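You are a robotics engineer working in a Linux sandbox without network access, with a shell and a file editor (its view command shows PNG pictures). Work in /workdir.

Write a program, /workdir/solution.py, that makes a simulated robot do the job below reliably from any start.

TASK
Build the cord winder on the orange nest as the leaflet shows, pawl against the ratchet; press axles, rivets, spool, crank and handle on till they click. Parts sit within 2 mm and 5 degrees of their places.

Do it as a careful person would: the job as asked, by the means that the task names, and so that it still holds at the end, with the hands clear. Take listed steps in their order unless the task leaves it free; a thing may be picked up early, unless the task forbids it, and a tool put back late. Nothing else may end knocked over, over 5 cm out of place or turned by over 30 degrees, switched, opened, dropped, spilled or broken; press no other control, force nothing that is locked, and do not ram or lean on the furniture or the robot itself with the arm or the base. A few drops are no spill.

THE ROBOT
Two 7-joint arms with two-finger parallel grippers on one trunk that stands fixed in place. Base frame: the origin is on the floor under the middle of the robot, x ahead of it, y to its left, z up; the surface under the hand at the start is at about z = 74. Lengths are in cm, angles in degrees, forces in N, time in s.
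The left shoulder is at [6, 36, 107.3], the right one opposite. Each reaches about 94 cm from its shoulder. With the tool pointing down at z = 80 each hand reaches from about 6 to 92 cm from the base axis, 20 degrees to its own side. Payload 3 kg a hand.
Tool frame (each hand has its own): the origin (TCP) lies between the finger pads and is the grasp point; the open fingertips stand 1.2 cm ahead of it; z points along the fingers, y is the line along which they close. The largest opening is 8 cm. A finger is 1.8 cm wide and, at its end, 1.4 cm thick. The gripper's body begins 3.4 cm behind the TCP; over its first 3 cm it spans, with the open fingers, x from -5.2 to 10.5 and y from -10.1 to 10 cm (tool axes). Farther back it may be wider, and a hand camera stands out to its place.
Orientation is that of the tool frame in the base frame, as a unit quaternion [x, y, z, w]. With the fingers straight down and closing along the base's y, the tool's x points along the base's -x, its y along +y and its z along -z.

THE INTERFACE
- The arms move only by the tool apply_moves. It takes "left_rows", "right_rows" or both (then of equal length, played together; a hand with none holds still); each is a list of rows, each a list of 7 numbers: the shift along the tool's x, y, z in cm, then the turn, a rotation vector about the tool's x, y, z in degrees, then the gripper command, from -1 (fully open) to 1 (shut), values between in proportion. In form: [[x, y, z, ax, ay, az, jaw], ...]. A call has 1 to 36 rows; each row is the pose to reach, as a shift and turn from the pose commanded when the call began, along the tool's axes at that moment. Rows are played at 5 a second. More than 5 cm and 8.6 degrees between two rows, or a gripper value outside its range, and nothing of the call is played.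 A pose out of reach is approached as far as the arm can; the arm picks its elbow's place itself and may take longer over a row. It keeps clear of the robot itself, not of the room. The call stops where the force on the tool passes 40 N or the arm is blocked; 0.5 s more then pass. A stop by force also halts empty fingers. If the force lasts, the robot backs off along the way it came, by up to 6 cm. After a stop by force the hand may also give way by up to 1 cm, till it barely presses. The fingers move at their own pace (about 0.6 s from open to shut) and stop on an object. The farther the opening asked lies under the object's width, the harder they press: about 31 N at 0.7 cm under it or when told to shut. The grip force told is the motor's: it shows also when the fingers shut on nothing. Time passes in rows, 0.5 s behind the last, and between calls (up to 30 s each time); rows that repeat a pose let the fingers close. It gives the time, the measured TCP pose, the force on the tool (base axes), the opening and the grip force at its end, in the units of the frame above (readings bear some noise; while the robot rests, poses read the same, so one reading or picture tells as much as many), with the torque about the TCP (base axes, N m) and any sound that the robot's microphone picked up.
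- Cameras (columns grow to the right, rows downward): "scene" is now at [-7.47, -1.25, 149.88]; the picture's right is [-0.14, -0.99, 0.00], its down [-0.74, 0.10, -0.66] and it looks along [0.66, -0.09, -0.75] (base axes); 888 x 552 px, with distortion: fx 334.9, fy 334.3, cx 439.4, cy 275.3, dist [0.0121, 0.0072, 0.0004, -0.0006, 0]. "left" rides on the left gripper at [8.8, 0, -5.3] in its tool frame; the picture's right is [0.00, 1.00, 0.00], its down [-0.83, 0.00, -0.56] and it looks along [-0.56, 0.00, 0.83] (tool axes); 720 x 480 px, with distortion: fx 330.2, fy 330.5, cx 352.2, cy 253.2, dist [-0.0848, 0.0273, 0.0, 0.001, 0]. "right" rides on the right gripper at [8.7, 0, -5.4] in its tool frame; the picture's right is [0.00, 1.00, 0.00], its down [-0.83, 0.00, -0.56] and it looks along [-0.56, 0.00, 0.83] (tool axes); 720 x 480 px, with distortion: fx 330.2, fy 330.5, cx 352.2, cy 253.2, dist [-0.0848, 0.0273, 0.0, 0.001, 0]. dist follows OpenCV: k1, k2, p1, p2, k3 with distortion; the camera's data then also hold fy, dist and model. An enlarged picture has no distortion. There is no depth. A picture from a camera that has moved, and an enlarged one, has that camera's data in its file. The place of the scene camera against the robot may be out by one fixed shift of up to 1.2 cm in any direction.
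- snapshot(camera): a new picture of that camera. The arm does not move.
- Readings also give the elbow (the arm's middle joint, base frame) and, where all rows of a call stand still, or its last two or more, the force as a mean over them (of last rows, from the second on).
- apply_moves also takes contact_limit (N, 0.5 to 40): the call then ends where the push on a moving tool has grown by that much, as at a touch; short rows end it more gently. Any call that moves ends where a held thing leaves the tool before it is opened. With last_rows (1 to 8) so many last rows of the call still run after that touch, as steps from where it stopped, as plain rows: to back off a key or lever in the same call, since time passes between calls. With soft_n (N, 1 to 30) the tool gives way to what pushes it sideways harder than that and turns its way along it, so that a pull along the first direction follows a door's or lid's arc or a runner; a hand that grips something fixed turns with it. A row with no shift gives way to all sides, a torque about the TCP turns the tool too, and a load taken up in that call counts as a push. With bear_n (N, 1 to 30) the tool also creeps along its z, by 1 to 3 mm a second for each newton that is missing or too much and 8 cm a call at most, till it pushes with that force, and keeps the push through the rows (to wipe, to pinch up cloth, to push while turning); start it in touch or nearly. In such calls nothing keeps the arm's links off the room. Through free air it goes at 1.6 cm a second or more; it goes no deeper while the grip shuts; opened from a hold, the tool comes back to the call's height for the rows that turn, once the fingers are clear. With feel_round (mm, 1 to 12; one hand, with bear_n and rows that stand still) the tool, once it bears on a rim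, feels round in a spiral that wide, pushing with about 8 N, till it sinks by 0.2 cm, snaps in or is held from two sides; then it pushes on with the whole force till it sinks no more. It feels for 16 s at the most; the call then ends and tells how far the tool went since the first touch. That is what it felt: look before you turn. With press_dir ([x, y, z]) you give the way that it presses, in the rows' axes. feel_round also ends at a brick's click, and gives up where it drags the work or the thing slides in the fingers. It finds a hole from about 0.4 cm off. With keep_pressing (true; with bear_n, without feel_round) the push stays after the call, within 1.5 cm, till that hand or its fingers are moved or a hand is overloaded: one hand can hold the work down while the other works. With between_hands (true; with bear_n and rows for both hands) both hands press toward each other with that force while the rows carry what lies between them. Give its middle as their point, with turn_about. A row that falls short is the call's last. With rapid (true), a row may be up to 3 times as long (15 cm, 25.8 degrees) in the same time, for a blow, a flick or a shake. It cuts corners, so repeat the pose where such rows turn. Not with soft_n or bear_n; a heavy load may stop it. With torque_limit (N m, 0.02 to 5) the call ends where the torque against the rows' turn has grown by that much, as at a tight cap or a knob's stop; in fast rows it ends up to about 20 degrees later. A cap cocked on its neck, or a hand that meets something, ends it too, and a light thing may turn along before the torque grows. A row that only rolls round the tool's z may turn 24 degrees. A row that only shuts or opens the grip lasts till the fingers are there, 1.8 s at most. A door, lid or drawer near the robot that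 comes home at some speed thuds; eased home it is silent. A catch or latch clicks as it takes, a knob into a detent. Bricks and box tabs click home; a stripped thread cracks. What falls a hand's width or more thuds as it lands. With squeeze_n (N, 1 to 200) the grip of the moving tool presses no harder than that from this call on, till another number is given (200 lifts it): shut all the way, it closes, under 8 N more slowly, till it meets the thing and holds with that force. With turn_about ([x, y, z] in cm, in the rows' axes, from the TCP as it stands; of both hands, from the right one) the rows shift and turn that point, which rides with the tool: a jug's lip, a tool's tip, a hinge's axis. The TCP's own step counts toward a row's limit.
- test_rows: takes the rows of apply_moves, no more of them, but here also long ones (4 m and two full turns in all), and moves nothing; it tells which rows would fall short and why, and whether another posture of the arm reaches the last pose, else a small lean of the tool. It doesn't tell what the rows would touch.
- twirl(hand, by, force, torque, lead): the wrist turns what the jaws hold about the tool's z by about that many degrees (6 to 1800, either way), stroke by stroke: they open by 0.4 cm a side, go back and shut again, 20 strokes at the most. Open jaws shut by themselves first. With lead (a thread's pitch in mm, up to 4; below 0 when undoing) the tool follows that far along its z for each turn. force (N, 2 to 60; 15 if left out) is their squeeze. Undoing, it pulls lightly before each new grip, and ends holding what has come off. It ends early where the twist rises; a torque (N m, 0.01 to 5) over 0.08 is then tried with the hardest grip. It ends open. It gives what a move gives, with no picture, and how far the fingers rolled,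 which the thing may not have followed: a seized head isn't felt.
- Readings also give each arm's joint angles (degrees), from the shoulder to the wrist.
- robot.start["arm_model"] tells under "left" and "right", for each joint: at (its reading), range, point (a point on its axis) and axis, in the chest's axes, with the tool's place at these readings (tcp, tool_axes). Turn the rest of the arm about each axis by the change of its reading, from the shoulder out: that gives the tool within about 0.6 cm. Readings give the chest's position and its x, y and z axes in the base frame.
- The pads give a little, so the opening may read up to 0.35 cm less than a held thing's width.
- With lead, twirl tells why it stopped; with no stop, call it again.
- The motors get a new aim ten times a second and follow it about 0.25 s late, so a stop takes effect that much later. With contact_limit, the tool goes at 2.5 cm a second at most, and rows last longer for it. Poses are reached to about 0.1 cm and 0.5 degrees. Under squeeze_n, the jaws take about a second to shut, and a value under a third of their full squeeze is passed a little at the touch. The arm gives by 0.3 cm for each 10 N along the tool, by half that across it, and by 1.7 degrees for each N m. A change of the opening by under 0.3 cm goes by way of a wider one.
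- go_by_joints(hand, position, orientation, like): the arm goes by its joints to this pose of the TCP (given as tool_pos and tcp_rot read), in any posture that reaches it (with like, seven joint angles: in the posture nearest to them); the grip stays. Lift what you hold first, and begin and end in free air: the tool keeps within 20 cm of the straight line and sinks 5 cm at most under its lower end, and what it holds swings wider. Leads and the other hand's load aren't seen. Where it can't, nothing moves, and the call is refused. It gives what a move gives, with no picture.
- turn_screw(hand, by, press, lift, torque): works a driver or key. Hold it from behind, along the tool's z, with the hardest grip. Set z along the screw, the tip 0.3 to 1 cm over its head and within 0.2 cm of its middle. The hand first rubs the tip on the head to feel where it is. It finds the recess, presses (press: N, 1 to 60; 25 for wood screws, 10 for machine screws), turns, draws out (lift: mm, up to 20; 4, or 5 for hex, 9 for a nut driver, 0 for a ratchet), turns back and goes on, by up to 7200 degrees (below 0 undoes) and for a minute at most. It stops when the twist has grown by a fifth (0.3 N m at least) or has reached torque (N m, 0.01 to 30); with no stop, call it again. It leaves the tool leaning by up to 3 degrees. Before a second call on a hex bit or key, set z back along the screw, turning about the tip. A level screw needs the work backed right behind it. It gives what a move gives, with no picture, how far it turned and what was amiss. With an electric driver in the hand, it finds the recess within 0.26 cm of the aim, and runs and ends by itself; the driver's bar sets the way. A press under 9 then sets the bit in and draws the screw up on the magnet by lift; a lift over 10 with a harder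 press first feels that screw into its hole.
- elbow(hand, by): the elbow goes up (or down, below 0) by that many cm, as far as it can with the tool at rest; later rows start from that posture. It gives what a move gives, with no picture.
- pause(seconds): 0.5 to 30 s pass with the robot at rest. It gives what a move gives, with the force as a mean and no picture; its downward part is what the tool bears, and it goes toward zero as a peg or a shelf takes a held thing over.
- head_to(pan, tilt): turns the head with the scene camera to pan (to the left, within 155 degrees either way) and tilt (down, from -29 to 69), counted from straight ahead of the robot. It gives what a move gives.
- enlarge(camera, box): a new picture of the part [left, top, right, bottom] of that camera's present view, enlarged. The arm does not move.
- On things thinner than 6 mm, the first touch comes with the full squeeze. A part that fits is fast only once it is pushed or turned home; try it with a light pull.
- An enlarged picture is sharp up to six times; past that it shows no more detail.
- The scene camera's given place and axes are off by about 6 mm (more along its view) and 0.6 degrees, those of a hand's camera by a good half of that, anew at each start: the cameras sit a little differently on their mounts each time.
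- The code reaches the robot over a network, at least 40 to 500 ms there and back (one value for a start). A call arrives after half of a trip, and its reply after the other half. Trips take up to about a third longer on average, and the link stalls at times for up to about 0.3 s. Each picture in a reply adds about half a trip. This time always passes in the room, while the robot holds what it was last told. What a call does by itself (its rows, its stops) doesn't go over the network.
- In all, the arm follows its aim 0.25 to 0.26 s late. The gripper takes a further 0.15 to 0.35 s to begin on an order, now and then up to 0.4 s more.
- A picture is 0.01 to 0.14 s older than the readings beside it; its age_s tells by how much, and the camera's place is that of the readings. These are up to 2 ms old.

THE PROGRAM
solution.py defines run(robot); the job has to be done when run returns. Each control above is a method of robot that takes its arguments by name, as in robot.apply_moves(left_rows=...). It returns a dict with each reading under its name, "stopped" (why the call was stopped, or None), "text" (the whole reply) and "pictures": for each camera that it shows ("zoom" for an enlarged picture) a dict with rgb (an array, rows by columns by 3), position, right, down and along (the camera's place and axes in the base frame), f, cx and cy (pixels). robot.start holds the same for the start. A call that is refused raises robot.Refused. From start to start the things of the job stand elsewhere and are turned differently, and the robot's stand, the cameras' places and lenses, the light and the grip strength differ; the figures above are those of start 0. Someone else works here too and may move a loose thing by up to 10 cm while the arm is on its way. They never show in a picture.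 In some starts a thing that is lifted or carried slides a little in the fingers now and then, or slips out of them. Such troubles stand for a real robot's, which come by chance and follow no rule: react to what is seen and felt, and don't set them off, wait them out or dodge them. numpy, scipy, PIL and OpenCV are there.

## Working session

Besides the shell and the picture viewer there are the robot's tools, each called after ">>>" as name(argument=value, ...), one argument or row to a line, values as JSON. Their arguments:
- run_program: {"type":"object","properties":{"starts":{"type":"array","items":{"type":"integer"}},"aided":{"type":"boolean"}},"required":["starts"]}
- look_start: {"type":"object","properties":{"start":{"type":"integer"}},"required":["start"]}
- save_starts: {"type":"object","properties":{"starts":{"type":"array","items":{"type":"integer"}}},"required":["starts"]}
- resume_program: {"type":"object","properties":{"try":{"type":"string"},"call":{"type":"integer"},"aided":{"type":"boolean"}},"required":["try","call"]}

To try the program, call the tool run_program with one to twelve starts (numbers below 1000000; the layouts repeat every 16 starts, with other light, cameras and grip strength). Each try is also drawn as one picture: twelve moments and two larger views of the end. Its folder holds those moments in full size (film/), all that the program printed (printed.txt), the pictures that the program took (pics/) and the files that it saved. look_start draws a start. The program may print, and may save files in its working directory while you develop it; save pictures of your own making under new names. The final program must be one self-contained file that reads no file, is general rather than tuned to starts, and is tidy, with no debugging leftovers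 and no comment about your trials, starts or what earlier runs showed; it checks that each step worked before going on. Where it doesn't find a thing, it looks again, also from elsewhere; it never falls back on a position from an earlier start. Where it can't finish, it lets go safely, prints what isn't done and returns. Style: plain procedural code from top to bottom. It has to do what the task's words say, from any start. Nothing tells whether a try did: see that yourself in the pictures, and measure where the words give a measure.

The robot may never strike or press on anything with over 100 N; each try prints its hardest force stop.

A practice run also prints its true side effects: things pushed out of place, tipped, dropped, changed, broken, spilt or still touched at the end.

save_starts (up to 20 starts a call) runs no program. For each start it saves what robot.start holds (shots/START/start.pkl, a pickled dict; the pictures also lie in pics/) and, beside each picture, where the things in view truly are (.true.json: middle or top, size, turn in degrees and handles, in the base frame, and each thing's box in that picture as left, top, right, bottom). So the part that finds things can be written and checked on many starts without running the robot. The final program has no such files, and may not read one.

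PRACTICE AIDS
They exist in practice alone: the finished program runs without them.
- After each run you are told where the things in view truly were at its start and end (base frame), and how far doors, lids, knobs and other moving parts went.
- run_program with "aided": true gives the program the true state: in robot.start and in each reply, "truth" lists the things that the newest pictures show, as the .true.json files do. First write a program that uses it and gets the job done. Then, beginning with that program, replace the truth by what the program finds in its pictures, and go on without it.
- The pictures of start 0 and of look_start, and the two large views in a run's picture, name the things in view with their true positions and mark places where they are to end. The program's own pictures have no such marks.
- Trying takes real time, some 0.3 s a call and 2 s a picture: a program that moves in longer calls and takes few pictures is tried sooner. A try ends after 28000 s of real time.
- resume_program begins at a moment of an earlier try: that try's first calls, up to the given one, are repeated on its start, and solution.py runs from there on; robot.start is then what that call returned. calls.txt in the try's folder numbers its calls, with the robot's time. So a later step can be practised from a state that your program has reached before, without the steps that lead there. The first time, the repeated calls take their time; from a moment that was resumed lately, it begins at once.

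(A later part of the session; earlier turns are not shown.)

```bash
cd /workdir && cat src/30_see.py src/33_room.py src/35_fit.py
```

```text
# ---------------------------------------------------------------- telling parts from the bench

UNKNOWN, TABLE, TRAY, TRAY_SIDE, ORANGE, BUILT = range(6)


def ramp(value, middle, width):
    return np.clip((value - middle) / width, -1, 1)


def paint(image, view, pieces, frame, value, grow=0):
    """Fills the outlines of convex pieces in an image."""
    into_camera = inverse(view["T"]) @ frame
    for piece in pieces:
        local = apply(into_camera, piece)
        if local[:, 2].max() > 0.5:
            pixels = local[:, :2] / np.maximum(local[:, 2:], 0.5) * view["f"] + view["centre"]
            hull = cv2.convexHull(np.round(np.clip(pixels, -3e4, 3e4) * 16).astype(np.int32))
            cv2.fillConvexPoly(image, hull, value, shift=4)
            if grow:
                cv2.polylines(image, [hull], True, value, 2 * grow + 1, shift=4)
    return image


def patch(view, point, radius, size):
    """A picture turned toward a point and cut down to its surroundings."""
    T = view["T"].copy()
    T[:3, :3] = swing(T[:3, 2], point - T[:3, 3])[:3, :3] @ T[:3, :3]
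    cell = 2 * radius / size
    out = dict(view, T=T, f=np.linalg.norm(point - T[:3, 3]) / cell, centre=np.full(2, (size - 1) / 2), cell=cell)
    pixels = project(view, T[:3, 3] + rays(out, np.stack(np.meshgrid(np.arange(size), np.arange(size)), -1)))
    out["grain"] = max(1.0, out["f"] / view["f"])
    rgb = view["rgb"] if out["f"] > 0.6 * view["f"] else cv2.GaussianBlur(view["rgb"], (0, 0), 0.4 * view["f"] / out["f"])
    out["rgb"], out["seen"] = sample(rgb, pixels), in_picture(view, pixels)
    if "change" in view:
        out["change"] = sample(view["change"], pixels)
    return out


def backdrop(view, colour=None, but=None):
    """What each pixel would show without the parts sought, which pixels are hidden, and which show parts of a colour."""
    nest, shape = W["nest"], view["rgb"].shape[:2]
    grow = int(round(view.get("grain", 1) + 0.03 / view.get("cell", 0.1)))
    labels = np.zeros(shape, np.uint8)
    front = -27
    paint(labels, view, [block((x, x + 10.6), (y, y + (34 - front) / 6), [-PLATE])
                         for x in np.arange(-53, 50, 10.5) for y in np.linspace(front, 34, 7)[:-1]], nest, TABLE)
    paint(labels, view, W.get("leaflet", []) + [block((-70, -44), (22, 40), (-PLATE, 0))], nest, UNKNOWN, grow)
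    plates = [(NEST, ORANGE, ORANGE)] + [(tray, TRAY_SIDE, TRAY) for tray in TRAYS]
    for plate, side, top in sorted(plates, key=lambda p: -np.linalg.norm(apply(nest, p[0].mean(0)) - view["T"][:3, 3])):
        paint(labels, view, [plate], nest, TRAY_SIDE if top == TRAY else UNKNOWN, grow)
        inset = plate - np.sign(plate - plate.mean(0)) * np.array([1, 1, 0]) * (0.12 + grow * view.get("cell", 0.1))
        paint(labels, view, [inset[inset[:, 2] == 0] if top == TRAY else inset], nest, top)
    paint(labels, view, PINS + MARKS, nest, UNKNOWN, grow)
    hidden = np.uint8(~view["seen"]) if "seen" in view else np.zeros(shape, np.uint8)
    paint(hidden, view, OTHER_KIT + W.get("leaflet", []), nest, 1, grow)
    for (frame, opening), body in zip(view["hands"], ([], BODY)):
        paint(hidden, view, fingers(FINGER[0], opening), frame, 1, grow - 1)
        paint(hidden, view, [side for piece in FINGER[1:] for side in fingers(piece, opening)] + body, frame, 1, grow + 2)
    alike = np.zeros(shape, np.uint8)
    for part in sorted(W["parts"], key=lambda part: "seat" in part):
        if part is not but and part["pose"] is not None:
            pieces = TOOTHED.get(part["kind"], SHAPE[part["kind"]])
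            paint(labels, view, pieces, part["pose"], BUILT if "seat" in part else UNKNOWN, grow + 1)
            if COLOUR[part["kind"]] == colour:
                paint(alike, view, pieces, part["pose"], 1, grow + 1)
    return labels, hidden > 0, alike > 0


def local_mean(values, weights, view, radius):
    """The weighted mean of the values within about that many cm of each pixel."""
    step = max(1, int(radius / view.get("cell", 0.1) / 4))
    small = [cv2.resize(np.float32(a), None, fx=1 / step, fy=1 / step, interpolation=cv2.INTER_AREA)
             for a in (values * weights, weights)]
    top, bottom = (cv2.GaussianBlur(a, (0, 0), 4) + 0.01 * a.mean() for a in small)
    return cv2.resize(top / (bottom + 1e-9), values.shape[::-1])


def likeness(view, colour, but=None):
    """Adds to a picture how much each pixel speaks for a part of a colour (1) or against it (-1)."""
    labels, hidden, alike = backdrop(view, colour, but)
    red, green, blue = cv2.split(cv2.GaussianBlur(view["rgb"], (0, 0), 0.6) * np.float32(W["camera"][view["camera"]]["white"]))
    bright = np.maximum(np.maximum(red, green), blue)
    norm = bright + 10
    teal, warm, lemon = ((green + blue) / 2 - red) / norm, (red - green) / norm, (green - blue) / norm
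    maps = {"blue": np.minimum(ramp(0.45 * np.minimum(warm, 0) - lemon, 0.13, 0.05), ramp(bright, 35, 15)),
            "green": np.minimum(ramp(lemon, 0.12, 0.06), ramp(-warm, 0.14, 0.06)),
            "yellow": np.minimum(ramp(lemon - 0.45 * np.maximum(warm, 0), 0.16, 0.08), ramp(warm, -0.1, 0.05)),
            "red": np.minimum(ramp(warm, 0.27, 0.1), ramp(0.2 * warm - lemon, 0.0, 0.04))}
    coloured = np.max(list(maps.values()), 0)
    bare = (labels == TABLE) & ~hidden & (coloured < 0) & (teal > 0.06)
    usual = local_mean(teal, bare, view, 2.5)
    usual = local_mean(teal, bare & (teal > 0.8 * usual), view, 2.0) + 1e-3
    grey = (labels == TRAY) & ~hidden & (coloured < 0)
    shade = local_mean(bright, grey, view, 2.5)
    shade = bright / (local_mean(bright, grey & (abs(bright - shade) < 0.25 * shade), view, 2.0) + 1)
    dark = ramp(-bright / (local_mean(bright, bare, view, 2.0) + 1), -0.4, 0.12)
    plain = np.select([labels == TABLE, labels == TRAY, labels == ORANGE],
                      [np.maximum(ramp(-teal / usual, -0.55, 0.25), dark), np.maximum(ramp(-shade, -0.67, 0.2), ramp(shade, 1.3, 0.1)),
                       ramp(-warm, -0.16, 0.08)], np.minimum(ramp(-np.maximum(teal, warm), -0.2, 0.1), 0))
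    ray = rays(view, np.stack(np.meshgrid(*map(np.arange, labels.shape[::-1])), -1))
    slant = np.hypot(ray[..., 0], ray[..., 1]) / abs(ray[..., 2])
    maps["plain"] = np.where((coloured > 0) | ((labels == TRAY) & (slant < 0.25) & (plain < 0)), 0, plain)
    maps["steel"] = np.where(bare, np.maximum(maps["plain"], 0.6 * ramp(-teal / usual, -0.8, 0.12)), maps["plain"])
    maps["spool"] = np.maximum(maps["red"], np.where(labels == TRAY, np.maximum(ramp(shade, 1.15, 0.2), -0.2), maps["plain"]))
    maps["yellow"] = np.where(labels == ORANGE, np.maximum(maps["yellow"], ramp(lemon, 0.26, 0.08) * 0.5), maps["yellow"])
    wide = local_mean(teal, bare & (teal > 0.95 * local_mean(teal, bare, view, 6)), view, 5) + 1e-3
    maps["clear"] = np.where((labels == TABLE) & (coloured < 0) & (slant > 0.4), ramp(-teal / wide, -0.76, 0.15), 0)
    like, change = maps[colour], view.get("change", 0) * (labels == BUILT)
    if colour in ("blue", "green", "yellow", "red"):
        like = np.where(alike, np.minimum(like, change), like)
    elif "change" in view:
        like = np.where(labels == BUILT, change, like)
    view.update(like=np.float32(like * ~hidden), free=np.float32(~hidden), open=~hidden & (labels != TRAY) & (labels != ORANGE))


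def mark_change(view, before):
    """Adds to a picture how much each pixel differs from an earlier picture taken at the same place."""
    height, width = view["rgb"].shape[:2]
    pixels = np.stack(np.meshgrid(np.arange(width), np.arange(height)), -1)
    earlier = sample(before["rgb"], project(before, on_plane(view, pixels, W["nest"][2, 3] + 2)))
    now, then = (np.log(cv2.GaussianBlur(np.float32(rgb), (0, 0), 0.8) + 20) for rgb in (view["rgb"], earlier))
    then += np.median((now - then)[::4, ::4], (0, 1))
    near = np.ones((5, 5), np.uint8)
    gaps = now - np.clip(now, cv2.erode(then, near), cv2.dilate(then, near))
    view["change"] = np.float32(ramp(abs(gaps).max(-1), 0.22, 0.12))


def set_white(views):
    """Takes the trays as grey for each hand's camera."""
    for hand in SIDE:
        greys = np.vstack([view["rgb"][(backdrop(view)[0] == TRAY) & (view["rgb"].max(-1) < 250)][::20]
                           for view in views if view["camera"] == hand])
        grey = np.median(greys / (greys.mean(1, keepdims=True) + 1), 0)
        W["camera"][hand]["white"] = grey.mean() / grey


def find_leaflet(views):
    """The leaflet as a sloping board, in the frame of the nest."""
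    frame, votes, counts = W["nest"] @ shift(0, 25, -PLATE), 0, 0
    for view in views:
        rgb, seen, points = top_view(view, frame, (36, 8), 0.2)
        red, green, blue = cv2.split(rgb * np.float32(W["camera"][view["camera"]]["white"]))
        seen &= project(view, apply(frame, points))[..., 1] < 330
        votes, counts = votes + seen * ((green + blue) / 2 - red < 0.1 * (blue + 10)), counts + seen
    evidence = np.where(counts > 0, np.where(votes > 0.9 * counts, 1.0, -1.0), 0)
    x, y = points[0, :, 0], points[:, 0, 1]
    best = (-1e9,)
    for slope in np.arange(-0.2, 0.201, 0.01):
        for foot in np.arange(-5, 4, 0.1):
            behind = y[:, None] - foot - slope * x
            columns = (evidence * ((behind > 0) & (behind < 2))).sum(0) - (evidence * ((behind < 0) & (behind > -1))).sum(0)
            sums = np.convolve(columns, np.ones(210), "valid")
            best = max(best, (sums.max(), slope, foot, x[sums.argmax()] + 21))
    _, slope, foot, middle = best
    board = shift(middle, 25 + foot + slope * middle, -PLATE) @ spin(np.degrees(np.arctan(slope)))
    W["board"] = W["nest"] @ board @ turn([-LEAFLET_LEAN, 0, 0])
    W["leaflet"] = [apply(board @ turn([-LEAFLET_LEAN, 0, 0]), block((x, x + 11), (-0.2, 1), (0, 9))) for x in (-22, -11, 0, 11)] \
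        + [apply(board, block((x, x + 11), (-0.6, 12), [0])) for x in (-22, -11, 0, 11)]


# ---------------------------------------------------------------- room to move in

def cells(points):
    """Where points lie in the maps of the bench, which have cells of 1 mm."""
    index = np.clip(((points[..., :2] - [19.95, -75.05]) * 10).astype(np.int32), 0, [999, 1499])
    return index[..., 0], index[..., 1]


def map_ground():
    """The heights of the table and of all that is fixed, with both leaflets; the bench ends on the right and behind."""
    nest, ground = W["nest"], np.full((1000, 1500), W["table"], np.float32)
    for piece in [NEST, *TRAYS, *OTHER_KIT, *PINS]:
        corners = apply(nest, piece)
        cv2.fillConvexPoly(ground, cv2.convexHull(np.stack(cells(corners)[::-1], -1)), corners[:, 2].max())
    x, y = 20 + np.arange(1000)[:, None] / 10, np.arange(1500) / 10 - 75
    for board in (W["board"], nest @ OTHER_LEAFLET):
        along, normal, _, foot = board[:3].T
        slope = foot[2] - ((x - foot[0] + 0.5) * normal[0] + (y - foot[1]) * normal[1]) / normal[2]
        within = abs((x - foot[0]) * along[0] + (y - foot[1]) * along[1]) < 21.6
        ground = np.maximum(ground, np.minimum(slope, W["table"] + 32) * within)
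    W["ground"] = np.float32(np.where((y < nest[1, 3] - 57) | (x > nest[0, 3] + 42), 200, ground))


def relief(but=None, margins=(0.1, 0.2, 0.4, 0.8, 1.5), but_kind=None):
    """The heights of everything on the bench, widened by each of the margins."""
    heights = W["ground"].copy()
    for part in W["parts"]:
        if part is not but and part["kind"] != but_kind and part["pose"] is not None and "hand" not in part:
            points = apply(part["pose"], SKIN[part["kind"]])
            np.maximum.at(heights, cells(points), points[:, 2])
    return {margin: cv2.dilate(heights, cv2.getStructuringElement(cv2.MORPH_ELLIPSE, (int(20 * margin) + 1,) * 2))
            for margin in margins}


def headroom(points, heights):
    return (points[..., 2] - heights[cells(points)]).min(-1)


def bulk(hand):
    """Points on a gripper and on what it holds, in the frame of the tool."""
    part = held(hand)
    load = [apply(inverse(part["grip"]), SKIN[part["kind"]][::7])] if part else []
    return np.vstack([gripper_skin(width_of(hand))] + load)


def gap_between(points, others):
    return min(cKDTree(others).query(points, distance_upper_bound=6)[0].min(), 6)


def way_is_free(hand, A, B, room):
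    """Whether the way by the joints from A to B passes over everything and clear of the other hand."""
    start, end = posture(hand, A, 3), posture(hand, B, 3)
    if start is None or end is None:
        return False
    stations = [start] + route(hand, start, end)
    way = np.vstack([np.linspace(a, b, 3 + int(np.abs(b - a).max() / 6)) for a, b in zip(stations, stations[1:])])
    own, other = bulk(hand)[::2], apply(tool(OTHER[hand]), bulk(OTHER[hand])[::2])
    points = np.vstack([apply(arm_frames(hand, joints)[0], own) for joints in way])
    return headroom(points, room[1.5]) > (2 if held(hand) else 1.2) and gap_between(points, other) > 1.5


def go(hand, T, room=None):
    """Takes a tool to a pose in free air, over whatever is in the way."""
    room, here = room or relief(), W["aim"][hand]
    for rise in (0, 2, 4, 6, 9, 12, 16, 22, 30):
        height = min(here[2, 3], T[2, 3]) + rise
        A, B = (shift(0, 0, max(height - end[2, 3], 0)) @ end for end in (here, T))
        if way_is_free(hand, A, B, room):
            if A[2, 3] > here[2, 3] + 0.05:
                move(hand, A)
            travel(hand, B)
            if B[2, 3] > T[2, 3] + 0.05:
                travel(hand, T)
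            return
    raise Trouble("the hand finds no free way")


def hover(hand, T, room):
    """Takes a tool to the lowest pose over a given one at which it is still clear of everything."""
    T = T.copy()
    while headroom(apply(T, bulk(hand)), room[1.5]) < 2.3 and T[2, 3] < W["table"] + 40:
        T[2, 3] += 0.3
    park(OTHER[hand], go)
    go(hand, T, room)
    return T


def set_jaws(hand, opening, **options):
    """Opens or shuts a gripper where it is."""
    if opening != W["opening"][hand]:
        play(hand, [W["aim"][hand]] * 2, [opening] * 2, **options)


# ---------------------------------------------------------------- fitting shapes to pictures

FLAT = np.eye(6)[[0, 1, 5]]
LEVEL = np.eye(6)[[0, 1, 2, 5]]
FINE = (0.15, 0.1, 0.07, 0.05)
SIGHT_STEPS = 0.15 * np.arange(1, 13)[:, None] ** 1.4


def concealed(view, points):
    """Which points lie behind known things, as a camera sees them."""
    sight = view["T"][:3, 3] - points
    lines = points[:, None] + (sight / np.linalg.norm(sight, axis=1)[:, None])[:, None] * SIGHT_STEPS
    return (view["heights"][cells(lines)] > np.maximum(lines[..., 2], W["table"]) + 0.1).any(1)


def outline(view, pieces, pose, count):
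    """Points on the visible outline of a shape, with their pixels and outward normals, and the shape's mask."""
    into_camera = inverse(view["T"]) @ pose
    mask, starts, ends = np.zeros(view["rgb"].shape[:2], np.uint8), [], []
    for piece in pieces:
        local = apply(into_camera, piece)
        pixels = local[:, :2] / local[:, 2:] * view["f"] + view["centre"]
        order = cv2.convexHull(np.float32(pixels), returnPoints=False)[:, 0]
        cv2.fillConvexPoly(mask, np.int32(np.round(pixels[order] * 16)), 1, shift=4)
        starts.append(local[order])
        ends.append(local[np.r_[order[1:], order[0]]])
    starts, ends = np.vstack(starts), np.vstack(ends)
    runs = ends[:, :2] / ends[:, 2:] - starts[:, :2] / starts[:, 2:]
    lengths = np.linalg.norm(runs, axis=1) + 1e-12
    along = np.interp((np.arange(count) + 0.5) / count * lengths.sum(), np.r_[0, np.cumsum(lengths)], np.arange(len(runs) + 1))
    edge = along.astype(int)
    local = starts[edge] + (ends - starts)[edge] * (along - edge)[:, None]
    normals = runs[edge, ::-1] * [1, -1] / lengths[edge, None]
    pixels = local[:, :2] / local[:, 2:] * view["f"] + view["centre"]
    points = apply(view["T"], local)
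    keep_these = (sample(mask, pixels + 2 * normals) == 0) & in_picture(view, pixels, 2) & ~concealed(view, points)
    return points[keep_these], pixels[keep_these], normals[keep_these], mask


def edge_offsets(view, pixels, normals, reach, sharp):
    """How far out from each outline point the picture shows the part's edge, in pixels, and how clearly."""
    span, width = int(np.ceil(reach / view["cell"])), max(2, int(round(min(reach, 0.22) / view["cell"])))
    lines = pixels[:, None] + normals[:, None] * (np.arange(-span - width, span + width) + 0.5)[:, None]
    sums = np.pad(np.cumsum(sample(view["like"], lines, cv2.BORDER_CONSTANT), 1), ((0, 0), (1, 0))) / width
    inner, outer = sums[:, width:-width] - sums[:, :-2 * width], sums[:, 2 * width:] - sums[:, width:-width]
    response = np.sqrt(np.clip(inner + 0.05, 0, 1) * np.clip(0.05 - outer, 0, 1)) - 0.05
    if sharp:
        colours = sample(view["smooth"], lines)
        steps = np.linalg.norm(np.diff(colours, axis=1), axis=2)[:, width - 1:2 * span + width] * view["grain"]
        free = sample(view["free"], lines[:, width - 1:2 * span + width], cv2.BORDER_CONSTANT) > 0.99
        response = (0.6 * np.maximum(response, 0) + 0.4 + 0.1 * (inner - outer)) * steps / (steps + 0.4) * free
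    offsets = np.arange(-span, span + 1)
    response = np.maximum(response, 0) * np.exp(-0.5 * (offsets / span) ** 2)
    best = np.clip(response.argmax(1), 1, 2 * span - 1)
    before, peak, after = (response[np.arange(len(best)), best + k] for k in (-1, 0, 1))
    return offsets[best] + np.clip((before - after) / (2 * (before - 2 * peak + after) - 1e-9), -1, 1), peak


def fit(kind, pose, views, reaches, freedom=np.eye(6), sharp=False, pieces=None):
    """Moves a pose till the shape's outline lies on the part's edges; freedom spans the shifts and turns allowed."""
    pieces = pieces or SHAPE[kind]
    for reach in reaches:
        pivot, slopes, gaps, weights = apply(pose, MIDDLE[kind]), [], [], []
        for view in views:
            points, pixels, normals, _ = outline(view, pieces, pose, 100 + 25 * int(SIZE[kind]) + 12 * len(pieces))
            if len(points):
                offsets, clear = edge_offsets(view, pixels, normals, reach, sharp)
                depth = (points - view["T"][:3, 3]) @ view["T"][:3, 2]
                outward = np.c_[normals, -(normals * (pixels - view["centre"])).sum(1) / view["f"]] @ view["T"][:3, :3].T
                slopes.append(np.c_[outward, np.cross(points - pivot, outward) / SIZE[kind]] @ freedom.T)
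                gaps.append(offsets * depth / view["f"])
                weights.append(clear)
        if not slopes:
            break
        slopes, gaps, weights = np.vstack(slopes), np.concatenate(gaps), np.concatenate(weights)
        step = np.zeros(len(freedom))
        for _ in range(3):
            trust = weights / (1 + ((gaps - slopes @ step) / (0.3 * reach)) ** 2)
            step = np.linalg.solve((slopes.T * trust) @ slopes + 0.3 * np.eye(len(step)), (slopes.T * trust) @ gaps)
        step = step @ freedom
        pose = shift(pivot + step[:3]) @ turn(np.degrees(step[3:] / SIZE[kind])) @ shift(-pivot) @ pose
    return pose


def agreement(kind, pose, views, pieces=None):
    """How well a shape at a pose covers what looks like the part, and nothing else (0 to 1)."""
    body = apply(pose, SKIN[kind][::1 + len(SKIN[kind]) // 300])
    hits = misses = 1e-9
    for view in views:
        mask = paint(np.zeros(view["like"].shape, np.uint8), view, pieces or SHAPE[kind], pose, 1)
        near = cv2.dilate(mask, np.ones((2 * int(0.7 / view["cell"]) + 1,) * 2, np.uint8)) > mask
        inside = view["like"][mask > 0]
        against = np.maximum(-inside, 0).sum() - len(inside) * concealed(view, body).mean()
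        hits += np.maximum(inside, 0).sum() * view["cell"] ** 2
        misses += (max(against, 0) + np.maximum(view["like"][near], 0).sum() + 0.05 * len(inside)) * view["cell"] ** 2
    return hits / (hits + misses)


def crispness(kind, pose, views):
    """How much of a shape's outline lies on sharp edges in the pictures (0 to 1)."""
    total, count = 0, 1e-9
    for view in views:
        _, pixels, normals, _ = outline(view, SHAPE[kind], pose, 200)
        if len(pixels):
            lines = pixels[:, None] + normals[:, None] * np.arange(-4.5, 5)[:, None] * max(1, 0.02 / view["cell"])
            steps = np.linalg.norm(np.diff(sample(view["smooth"], lines), axis=1), axis=2)
            steps = np.maximum(steps[:, 3:6].max(1) - 0.7 * np.minimum(steps[:, 0], steps[:, -1]), 0)
            free = sample(view["free"], lines, cv2.BORDER_CONSTANT).min(1) > 0.99
            rarity = free / ((normals @ normals.T) ** 8).sum(1)
            total, count = total + rarity @ (steps ** 2 / (steps ** 2 + 0.15 ** 2)), count + rarity.sum()
    return total / count


def merit(kind, pose, views):
    return (agreement(kind, pose, views) + crispness(kind, pose, views)) / 2 - 0.3 * max(implausibility(kind, pose) - 0.1, 0)


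def patches(kind, point, views, cell, slack=1.2, but=None):
    """The surroundings of a point in some pictures, prepared for the fit of a part."""
    radius = SIZE[kind] + slack + 0.6
    out = [patch(view, point, radius, int(2 * radius / cell)) for view in views]
    heights = relief(but, [0.1], "cover")[0.1]
    for view in out:
        likeness(view, COLOUR[kind], but)
        view["heights"] = heights
        view["smooth"] = cv2.GaussianBlur(np.sqrt(np.float32(view["rgb"])), (0, 0), 0.8 * view["grain"])
    return out


def attitudes(kind):
    """The ways in which a part may lie, as turns."""
    spins = [0] if kind in ROUND else range(0, 360, 30)
    out = [spin(angle) for angle in spins]
    if kind in ("case", "cover"):
        return [spin(angle) for angle in range(0, 360, 10)]
    if kind != "spacer":
        out += [spin(angle) @ turn([180, 0, 0]) for angle in spins]
    if kind in ROUND:
        tilts = {"axle": (65, 95), "blue": (30, 65, 120), "yellow": (30, 70, 110), "green": (30, 65)}.get(kind, (35, 90))
        return out + [spin(angle) @ turn([tilt, 0, 0]) for tilt in tilts for angle in range(0, 360, 30 if tilt > 40 else 60)]
    arm = spin(-24 if kind == "pawl" else 180)
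    return out + [spin(angle) @ turn(tip) @ arm for tip in ([0, 90, 0], [0, -90, 0], [-24, 0, 0]) for angle in spins]


def level_under(point):
    """The height of the table or the plate under a point."""
    x, y, _ = apply(inverse(W["nest"]), point)
    on_plate = any(p[0, 0] < x < p[-1, 0] and p[0, 1] < y < p[-1, 1] for p in (NEST, *TRAYS, OTHER_KIT[0]))
    return W["table"] + PLATE * on_plate


def implausibility(kind, pose):
    """How far a pose sinks into the bench or floats over it, in cm."""
    points = apply(inverse(W["nest"]) @ pose, SKIN[kind])
    gaps = points[:, 2] + PLATE
    for piece in (NEST, *TRAYS, OTHER_KIT[0], *PINS):
        inset = np.array([0.1, 0.1, 0]) * (len(piece) > 8)
        outside = np.maximum(piece.min(0) + inset - points, points - piece.max(0) + inset)
        gaps = np.minimum(gaps, outside.max(1))
    return max(-gaps.min(), min(gaps.min(), 0.5))


def settled(kind, pose):
    """The nearest pose in which a part rests on a level surface, on a face that lies under its middle."""
    middle, corners = apply(pose, MIDDLE[kind]), np.vstack(SHAPE[kind])
    faces = ConvexHull(apply(pose, corners) - middle).equations
    face = faces[np.argmin(faces[:, 3] / np.minimum(faces[:, 2], -1e-6))]
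    pose = shift(middle) @ swing(face[:3], -UP) @ shift(-middle) @ pose
    return shift(0, 0, level_under(middle) - apply(pose, corners)[:, 2].min()) @ pose


def search(kind, point, views, tries=3, guess=None):
    """The likely poses of a part whose middle is near a point: one that stands upright, and some others."""
    def best(poses, count):
        return sorted(poses, key=lambda pose: -merit(kind, pose, views))[:count]

    poses = [shift(point) @ attitude @ shift(-MIDDLE[kind]) for attitude in attitudes(kind)]
    poses.sort(key=lambda pose: -agreement(kind, pose, views))
    standing = [settled(kind, pose) for pose in poses if tilt_of(pose) < 1][:2 * tries]
    standing = best([fit(kind, fit(kind, pose, views, (0.8, 0.5), FLAT), views, (0.3, 0.2), FLAT, True) for pose in standing], 1)
    if kind in ("case", "cover"):
        return standing
    poses = best([fit(kind, pose, views, (0.7, 0.4), LEVEL) for pose in poses[:3 * tries]], tries) + [guess] * (guess is not None)
    return standing + [fit(kind, fit(kind, pose, views, (0.5, 0.3)), views, (0.3, 0.2, 0.15), sharp=True) for pose in poses]


def likeliest(kind, poses, views):
    """The merit and the pose of the best of some poses, of which the first stands upright."""
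    merits = [merit(kind, pose, views) + 0.05 * (k == 0) for k, pose in enumerate(poses)]
    log("merits", kind, [(round(tilt_of(pose)), round(float(m), 2)) for pose, m in zip(poses, merits)])  #DBG
    return max(merits), poses[np.argmax(merits)]
```

```bash
cd /workdir && cat src/37_inspect.py src/40_survey.py
```

```text
# ---------------------------------------------------------------- close looks

def sight_lines(point, radius, eye):
    """Points on the lines from round a point toward a camera."""
    across = unit(np.cross(eye - point, UP + 0.01)) * radius
    return np.array([point + across * side + unit(eye - point) * length
                     for side in (-1, 0, 1) for length in np.arange(radius + 0.3, 9, 0.3)])


def plan_views(hand, point, size, room, floor=7):
    """Three tool poses from which a hand's camera sees a point well, from different sides."""
    offers = []
    for yaw in range(-165, 180, 15):
        for pitch, over, price in ((0, 6, 0), (14, -6, 0.025), (-12, 8, 0.125)):
            for distance in (16 + size, 19 + size, 23 + size):
                T = viewpoint(point, distance, yaw, pitch, over)
                points = apply(T, gripper_skin(8))
                if points[:, 2].min() > W["table"] + floor and headroom(points, room[1.5]) > 2:
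                    eye = (T @ LENS)[:3, 3]
                    lines = sight_lines(point, 0.5 * min(size, 2), eye)
                    blocked = (room[0.1][cells(lines)] > lines[:, 2]).reshape(3, -1).any(1).mean()
                    if reach_left(hand, T) > 1.5:
                        offers.append((T, eye - point, 0.8 * blocked + price + distance / 40))
                    break
    chosen, sides = [], []
    while offers and len(chosen) < 3:
        worth = [min([angle_between(side, other) for other in sides] + [65]) / 65 - cost for _, side, cost in offers]
        T, side, _ = offers.pop(int(np.argmax(worth)))
        if posture(hand, T) is not None:
            chosen.append(T)
            sides.append(side)
    chosen.sort(key=lambda T: posture(hand, T)[6])
    rolls = [abs(posture(hand, T)[6] - joints_of(hand)[6]) for T in chosen]
    return chosen[::-1] if chosen and rolls[-1] < rolls[0] else chosen


def nearer_hand(point):
    return min(SIDE, key=lambda hand: np.linalg.norm(point - W["shoulder"][hand]))


def take_views(hand, stations, point, radius):
    """Enlarged pictures of the surroundings of a point from some tool poses."""
    if len(stations) < 2:
        raise Trouble("a place cannot be seen from near")
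    park(OTHER[hand], go)
    room, views = relief(), []
    for T in stations:
        go(hand, T, room)
        set_jaws(hand, 8.0)
        wait()
        views.append(shoot(hand, point, radius))
    return views


def close_views(part):
    point, size = middle_of(part), SIZE[part["kind"]]
    hand = nearer_hand(point)
    return take_views(hand, plan_views(hand, point, size, relief(part)), point, size + 1.8)


def nest_views():
    """Pictures of the nest, always from the same places, that show what has changed since the last finished step."""
    point = apply(W["nest"], [0, 0, 2.5])
    hand = nearer_hand(point)
    if "stations" not in W:
        W["stations"] = plan_views(hand, point, 6, relief(), 12)
    views = take_views(hand, W["stations"], point, 10)
    for view, before in zip(views, W.get("before", [])):
        mark_change(view, before)
    return views


def rings_seen(views, pose, rings, upward=1):
    """How clearly the pictures show round holes, given as (middle, radius), in a face of a part."""
    angles = np.arange(24) * np.pi / 12
    circle, steps = np.c_[np.cos(angles), np.sin(angles), 0 * angles], [0]
    for view in views:
        for middle, radius in rings:
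            if angle_between(pose[:3, 2] * upward, view["T"][:3, 3] - apply(pose, middle)) < 62:
                inner, outer = (sample(view["smooth"], project(view, apply(pose, middle + circle * (radius + side))))
                                for side in (-0.12, 0.12))
                steps.append(np.linalg.norm(np.median(inner / (outer + 1e-3), 0) - 1))
    return np.sum(steps) / max(len(steps) - 1, 1)


def right_way_round(kind, pose, views):
    """Tells by its holes which way round a part lies whose outline is much the same both ways."""
    if kind in ("case", "cover"):
        rings = [((*at, 0.95), 0.3) for at in BOSSES] if kind == "case" else [((*at, 2.7), r) for at, r in HOLES[:4]]
        log("ends", kind, [round(rings_seen(views, pose @ spin(angle), rings), 3) for angle in (0, 180)])  #DBG
        return max((pose, pose @ spin(180)), key=lambda way: rings_seen(views, way, rings))
    if kind not in BORE and kind != "spacer":
        return pose
    over = pose @ shift(0, 0, HEIGHT[kind]) @ turn([180, 0, 0])
    if kind == "spacer":
        return min((pose, over), key=tilt_of)
    bores = [rings_seen(views, way, [((0, 0, 0), BORE[kind])], -1) for way in (pose, over)]
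    log("bores", kind, np.round(bores, 3), round(tilt_of(pose)))  #DBG
    if max(bores) > 0.15:
        return (pose, over)[np.argmax(bores)]
    return pose if 60 < tilt_of(pose) < 120 and max(bores) == 0 else min((pose, over), key=tilt_of)


def squared(pose):
    """The pose of a round part, turned about its axis so that grips come level and in line with the plates."""
    x, y, _ = (W["nest"][:3, 0] if abs(pose[2, 2]) > 0.9995 else UP) @ pose[:3, :3]
    return pose @ spin(np.degrees(np.arctan2(y, x)))


def tooth_phase(kind, pose, views):
    """The pose of a gear, turned so that its teeth lie where the pictures show them."""
    shares = np.arange(6) / 6
    scores = [agreement(kind, pose @ spin(share * PITCH[kind]), views, TOOTHED[kind]) for share in shares]
    return pose @ spin(np.angle(np.exp(2j * np.pi * shares) @ scores) / (2 * np.pi) * PITCH[kind])


def pinion_phase(pose, views):
    """The pose of the yellow gear, turned by whole ratchet teeth so that its pinion lies as the pictures show it."""
    angles, wave = np.arange(280) * 2 * np.pi / 280, 0
    ring = apply(pose, np.c_[1.03 * np.cos(angles), 1.03 * np.sin(angles), np.full(280, 1.28)])
    for view in views:
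        hidden = paint(np.zeros(view["like"].shape, np.uint8), view, [rod(0.75, 1.3, 3.7)], pose, 1)
        shade = sample(view["smooth"], project(view, ring))[:, :2].sum(1)
        shade = shade - ndimage.uniform_filter1d(shade, 20, mode="wrap")
        wave += (np.clip(shade, -2, 2) * (sample(hidden, project(view, ring)) == 0)) @ np.exp(14j * (angles - np.pi / 2))
    return pose @ spin(max(np.arange(8) * PITCH["yellow"], key=lambda angle: np.real(wave * np.exp(-14j * np.radians(angle)))))


def fine_patches(part, point, views):
    return patches(part["kind"], point, views, 0.012 + 0.003 * SIZE[part["kind"]], 0.2, part)


def measure(part, views):
    """The pose of a part that lies near its last known place, and how well the worst picture agrees with it."""
    kind = part["kind"]
    rough = patches(kind, middle_of(part), views, 0.03 + 0.004 * SIZE[kind], but=part)
    poses = search(kind, middle_of(part), rough, 4, part["pose"])
    fine = fine_patches(part, apply(likeliest(kind, poses, rough)[1], MIDDLE[kind]), views)
    poses = [fit(kind, pose, fine, FINE, np.eye(6) if k else LEVEL, True) for k, pose in enumerate(poses)]
    pose = likeliest(kind, poses, fine)[1]
    resting = fit(kind, settled(kind, pose), fine, FINE, FLAT, True)
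    if abs(apply(resting, SKIN[kind]) - apply(pose, SKIN[kind]))[:, 2].max() < 0.25 and implausibility(kind, resting) < 0.1:
        pose = resting
    pose = right_way_round(kind, pose, fine)
    if kind in ROUND:
        pose = squared(pose)
    if kind in TOOTHED:
        pose = tooth_phase(kind, pose, fine)
    if kind == "yellow":
        pose = pinion_phase(pose, fine)
    part["fine"] = fine  #DBG
    return pose, min([merit(kind, pose, [view]) for view in fine if abs(view["like"]).mean() > 0.2], default=0)


# ---------------------------------------------------------------- finding the parts

def lumps(views):
    """The points of each lump that all pictures agree to be like a part, largest first."""
    cell, heights = 0.2, np.arange(0.25, 9.5 if "change" in views[0] else 4.3, 0.4)
    pros, cons = np.zeros((2, len(heights), 331, 501), np.float32)
    for view in views:
        if view["like"].max() > 0:
            for layer, height in enumerate(heights):
                frame = W["nest"] @ shift(0, -3, height - PLATE)
                corners = np.float32([[0, 0], [500, 0], [0, 330], [500, 330]])
                toward = apply(inverse(view["T"]) @ frame, np.c_[corners[:3] * cell - [50, 33], np.zeros(3)])
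                camera = np.array([[view["f"], 0, view["centre"][0]], [0, view["f"], view["centre"][1]], [0, 0, 1]])
                warp = camera @ np.c_[(toward[1] - toward[0]) / 500, (toward[2] - toward[0]) / 330, toward[0]]
                like = view["like"] if height > PLATE else view["like"] * view["open"]
                seen = cv2.warpPerspective(like, warp, (501, 331), flags=cv2.INTER_LINEAR | cv2.WARP_INVERSE_MAP)
                pros[layer] += np.maximum(seen, 0)
                cons[layer] += np.maximum(-seen, 0)
    labels = ndimage.label((pros > 1.5) & (pros > min(4, len(views) / 2) * cons), np.ones((3, 3, 3)))[0]
    found = []
    for index, box in enumerate(ndimage.find_objects(labels)):
        layers, rows, columns = (np.argwhere(labels[box] == index + 1) + [axis.start for axis in box]).T
        points = apply(W["nest"], np.c_[columns * cell - 50, rows * cell - 36, heights[layers] - PLATE])
        if len(points) >= 6:
            found.append(points)
    return sorted(found, key=len, reverse=True)


def best_views(views, point, count=4):
    """The pictures that show a point best, from different sides."""
    chosen = []
    usable = [view for view in views if in_picture(view, project(view, point), 8)
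              and sample(view["free"], project(view, point[None]))[0] > 0.5]

    def worth(view):
        ray = point - view["T"][:3, 3]
        apart = min([angle_between(ray, point - other["T"][:3, 3]) for other in chosen] + [45])
        return apart / 45 - np.linalg.norm(ray) / 40 - 0.5 * (angle_between(ray, -UP) < 15)

    while usable and len(chosen) < count:
        chosen.append(usable.pop(int(np.argmax([worth(view) for view in usable]))))
    return chosen


def lacking(kind):
    return [part for part in W["parts"] if part["kind"] == kind and part["pose"] is None]


def halves(points):
    """The two ends of a lump that may be two parts in touch."""
    along = (points - points.mean(0))[:, :2]
    along = along @ np.linalg.eigh(along.T @ along)[1][:, 1]
    return [half for half in (points[along < 0], points[along > 0]) if len(half) > 10]


def readings(points, kinds, views):
    """The best merit and middle of a lump, and its merit and pose as a part of each kind that it may be."""
    point, volume = points.mean(0), len(points) * 0.016
    own, offers = best_views(views, point), {}
    for kind in kinds:
        least, most = VOLUME[kind]
        if least < volume < most and len(own) > 1:
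            point[2] = level_under(point) + MIDDLE[kind][2] if kind in ("case", "cover") else points[:, 2].mean()
            near = patches(kind, point, own, 0.05 + 0.005 * SIZE[kind])
            offers[kind] = likeliest(kind, search(kind, point, near), near)
    if not offers:
        return 0, point, offers
    kind = max(offers, key=lambda name: offers[name][0])
    return offers[kind][0], apply(offers[kind][1], MIDDLE[kind]), offers


def identify(views, kinds, colour):
    """Gives the lumps of one colour to those parts of some kinds that have no known place."""
    kinds = [kind for kind in kinds if lacking(kind)]
    if not kinds:
        return
    for view in views:
        likeness(view, colour)
    wanted, found = [part for kind in kinds for part in lacking(kind)], lumps(views)[:sum(COUNT[kind] for kind in kinds) + 7]
    places = [readings(points, kinds, views) for points in found]
    if sum(place[0] > 0.8 for place in places) < len(wanted):
        places += [readings(half, kinds, views) for points, place in zip(found, places) if place[0] < 0.8 for half in halves(points)]
    places = sorted([place for place in places if place[0] > 0], key=lambda place: -place[0])
    places = [offers for k, (_, middle, offers) in enumerate(places)
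              if all(np.linalg.norm(middle - other) > 1 for _, other, _ in places[:k])]
    gains = np.array([[max(offers.get(part["kind"], [0])[0] - 0.4, 0) for offers in places] for part in wanted])
    for row, column in zip(*linear_sum_assignment(gains, maximize=True)):
        if gains[row, column] > 0:
            wanted[row]["score"], wanted[row]["pose"] = places[column][wanted[row]["kind"]]


def survey():
    """Pictures of the whole bench, from other places each time."""
    views, askew = [], (1, 0, -1)[W["searches"] % 3]
    for hand in SIDE:
        park(OTHER[hand])
        for ahead, aside, yaw, pitch in ((-20, 32, 0, 0), (-20, 10, 0, 0), (0, 10, 0, 0), (0, 32, 0, 0),
                                         (12, 32, 180, -12), (12, 10, 180, -12), (-6, 10, 180, -12), (-6, 32, 180, -12)):
            T = tool_frame(W["nest"][:3, 3] + [ahead - 3 * askew, aside * SIDE[hand], 22], (12 * askew - yaw) * SIDE[hand], pitch)
            while not reachable(hand, T, 2) and T[0, 3] > 40:
                T[0, 3] -= 1
            views.append(look(hand, T))
    return views


def find_parts(views):
    for kinds, colour in ((["blue"], "blue"), (["green"], "green"), (["yellow", "spacer"], "yellow"),
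                          (["handle"], "red"), (["case"], "plain"), (["spool"], "spool"), (["cover"], "clear"),
                          (["crank", "pawl", "rivet", "axle"], "plain")):
        identify(views, kinds, colour)


VOLUME = {"case": (30, 400), "cover": (60, 900), "blue": (5, 80), "green": (4, 60), "yellow": (5, 60), "spacer": (0.09, 5),
          "spool": (10, 120), "handle": (1, 20), "crank": (1.5, 40), "pawl": (0.2, 9), "rivet": (0.09, 6), "axle": (0.09, 6)}
```

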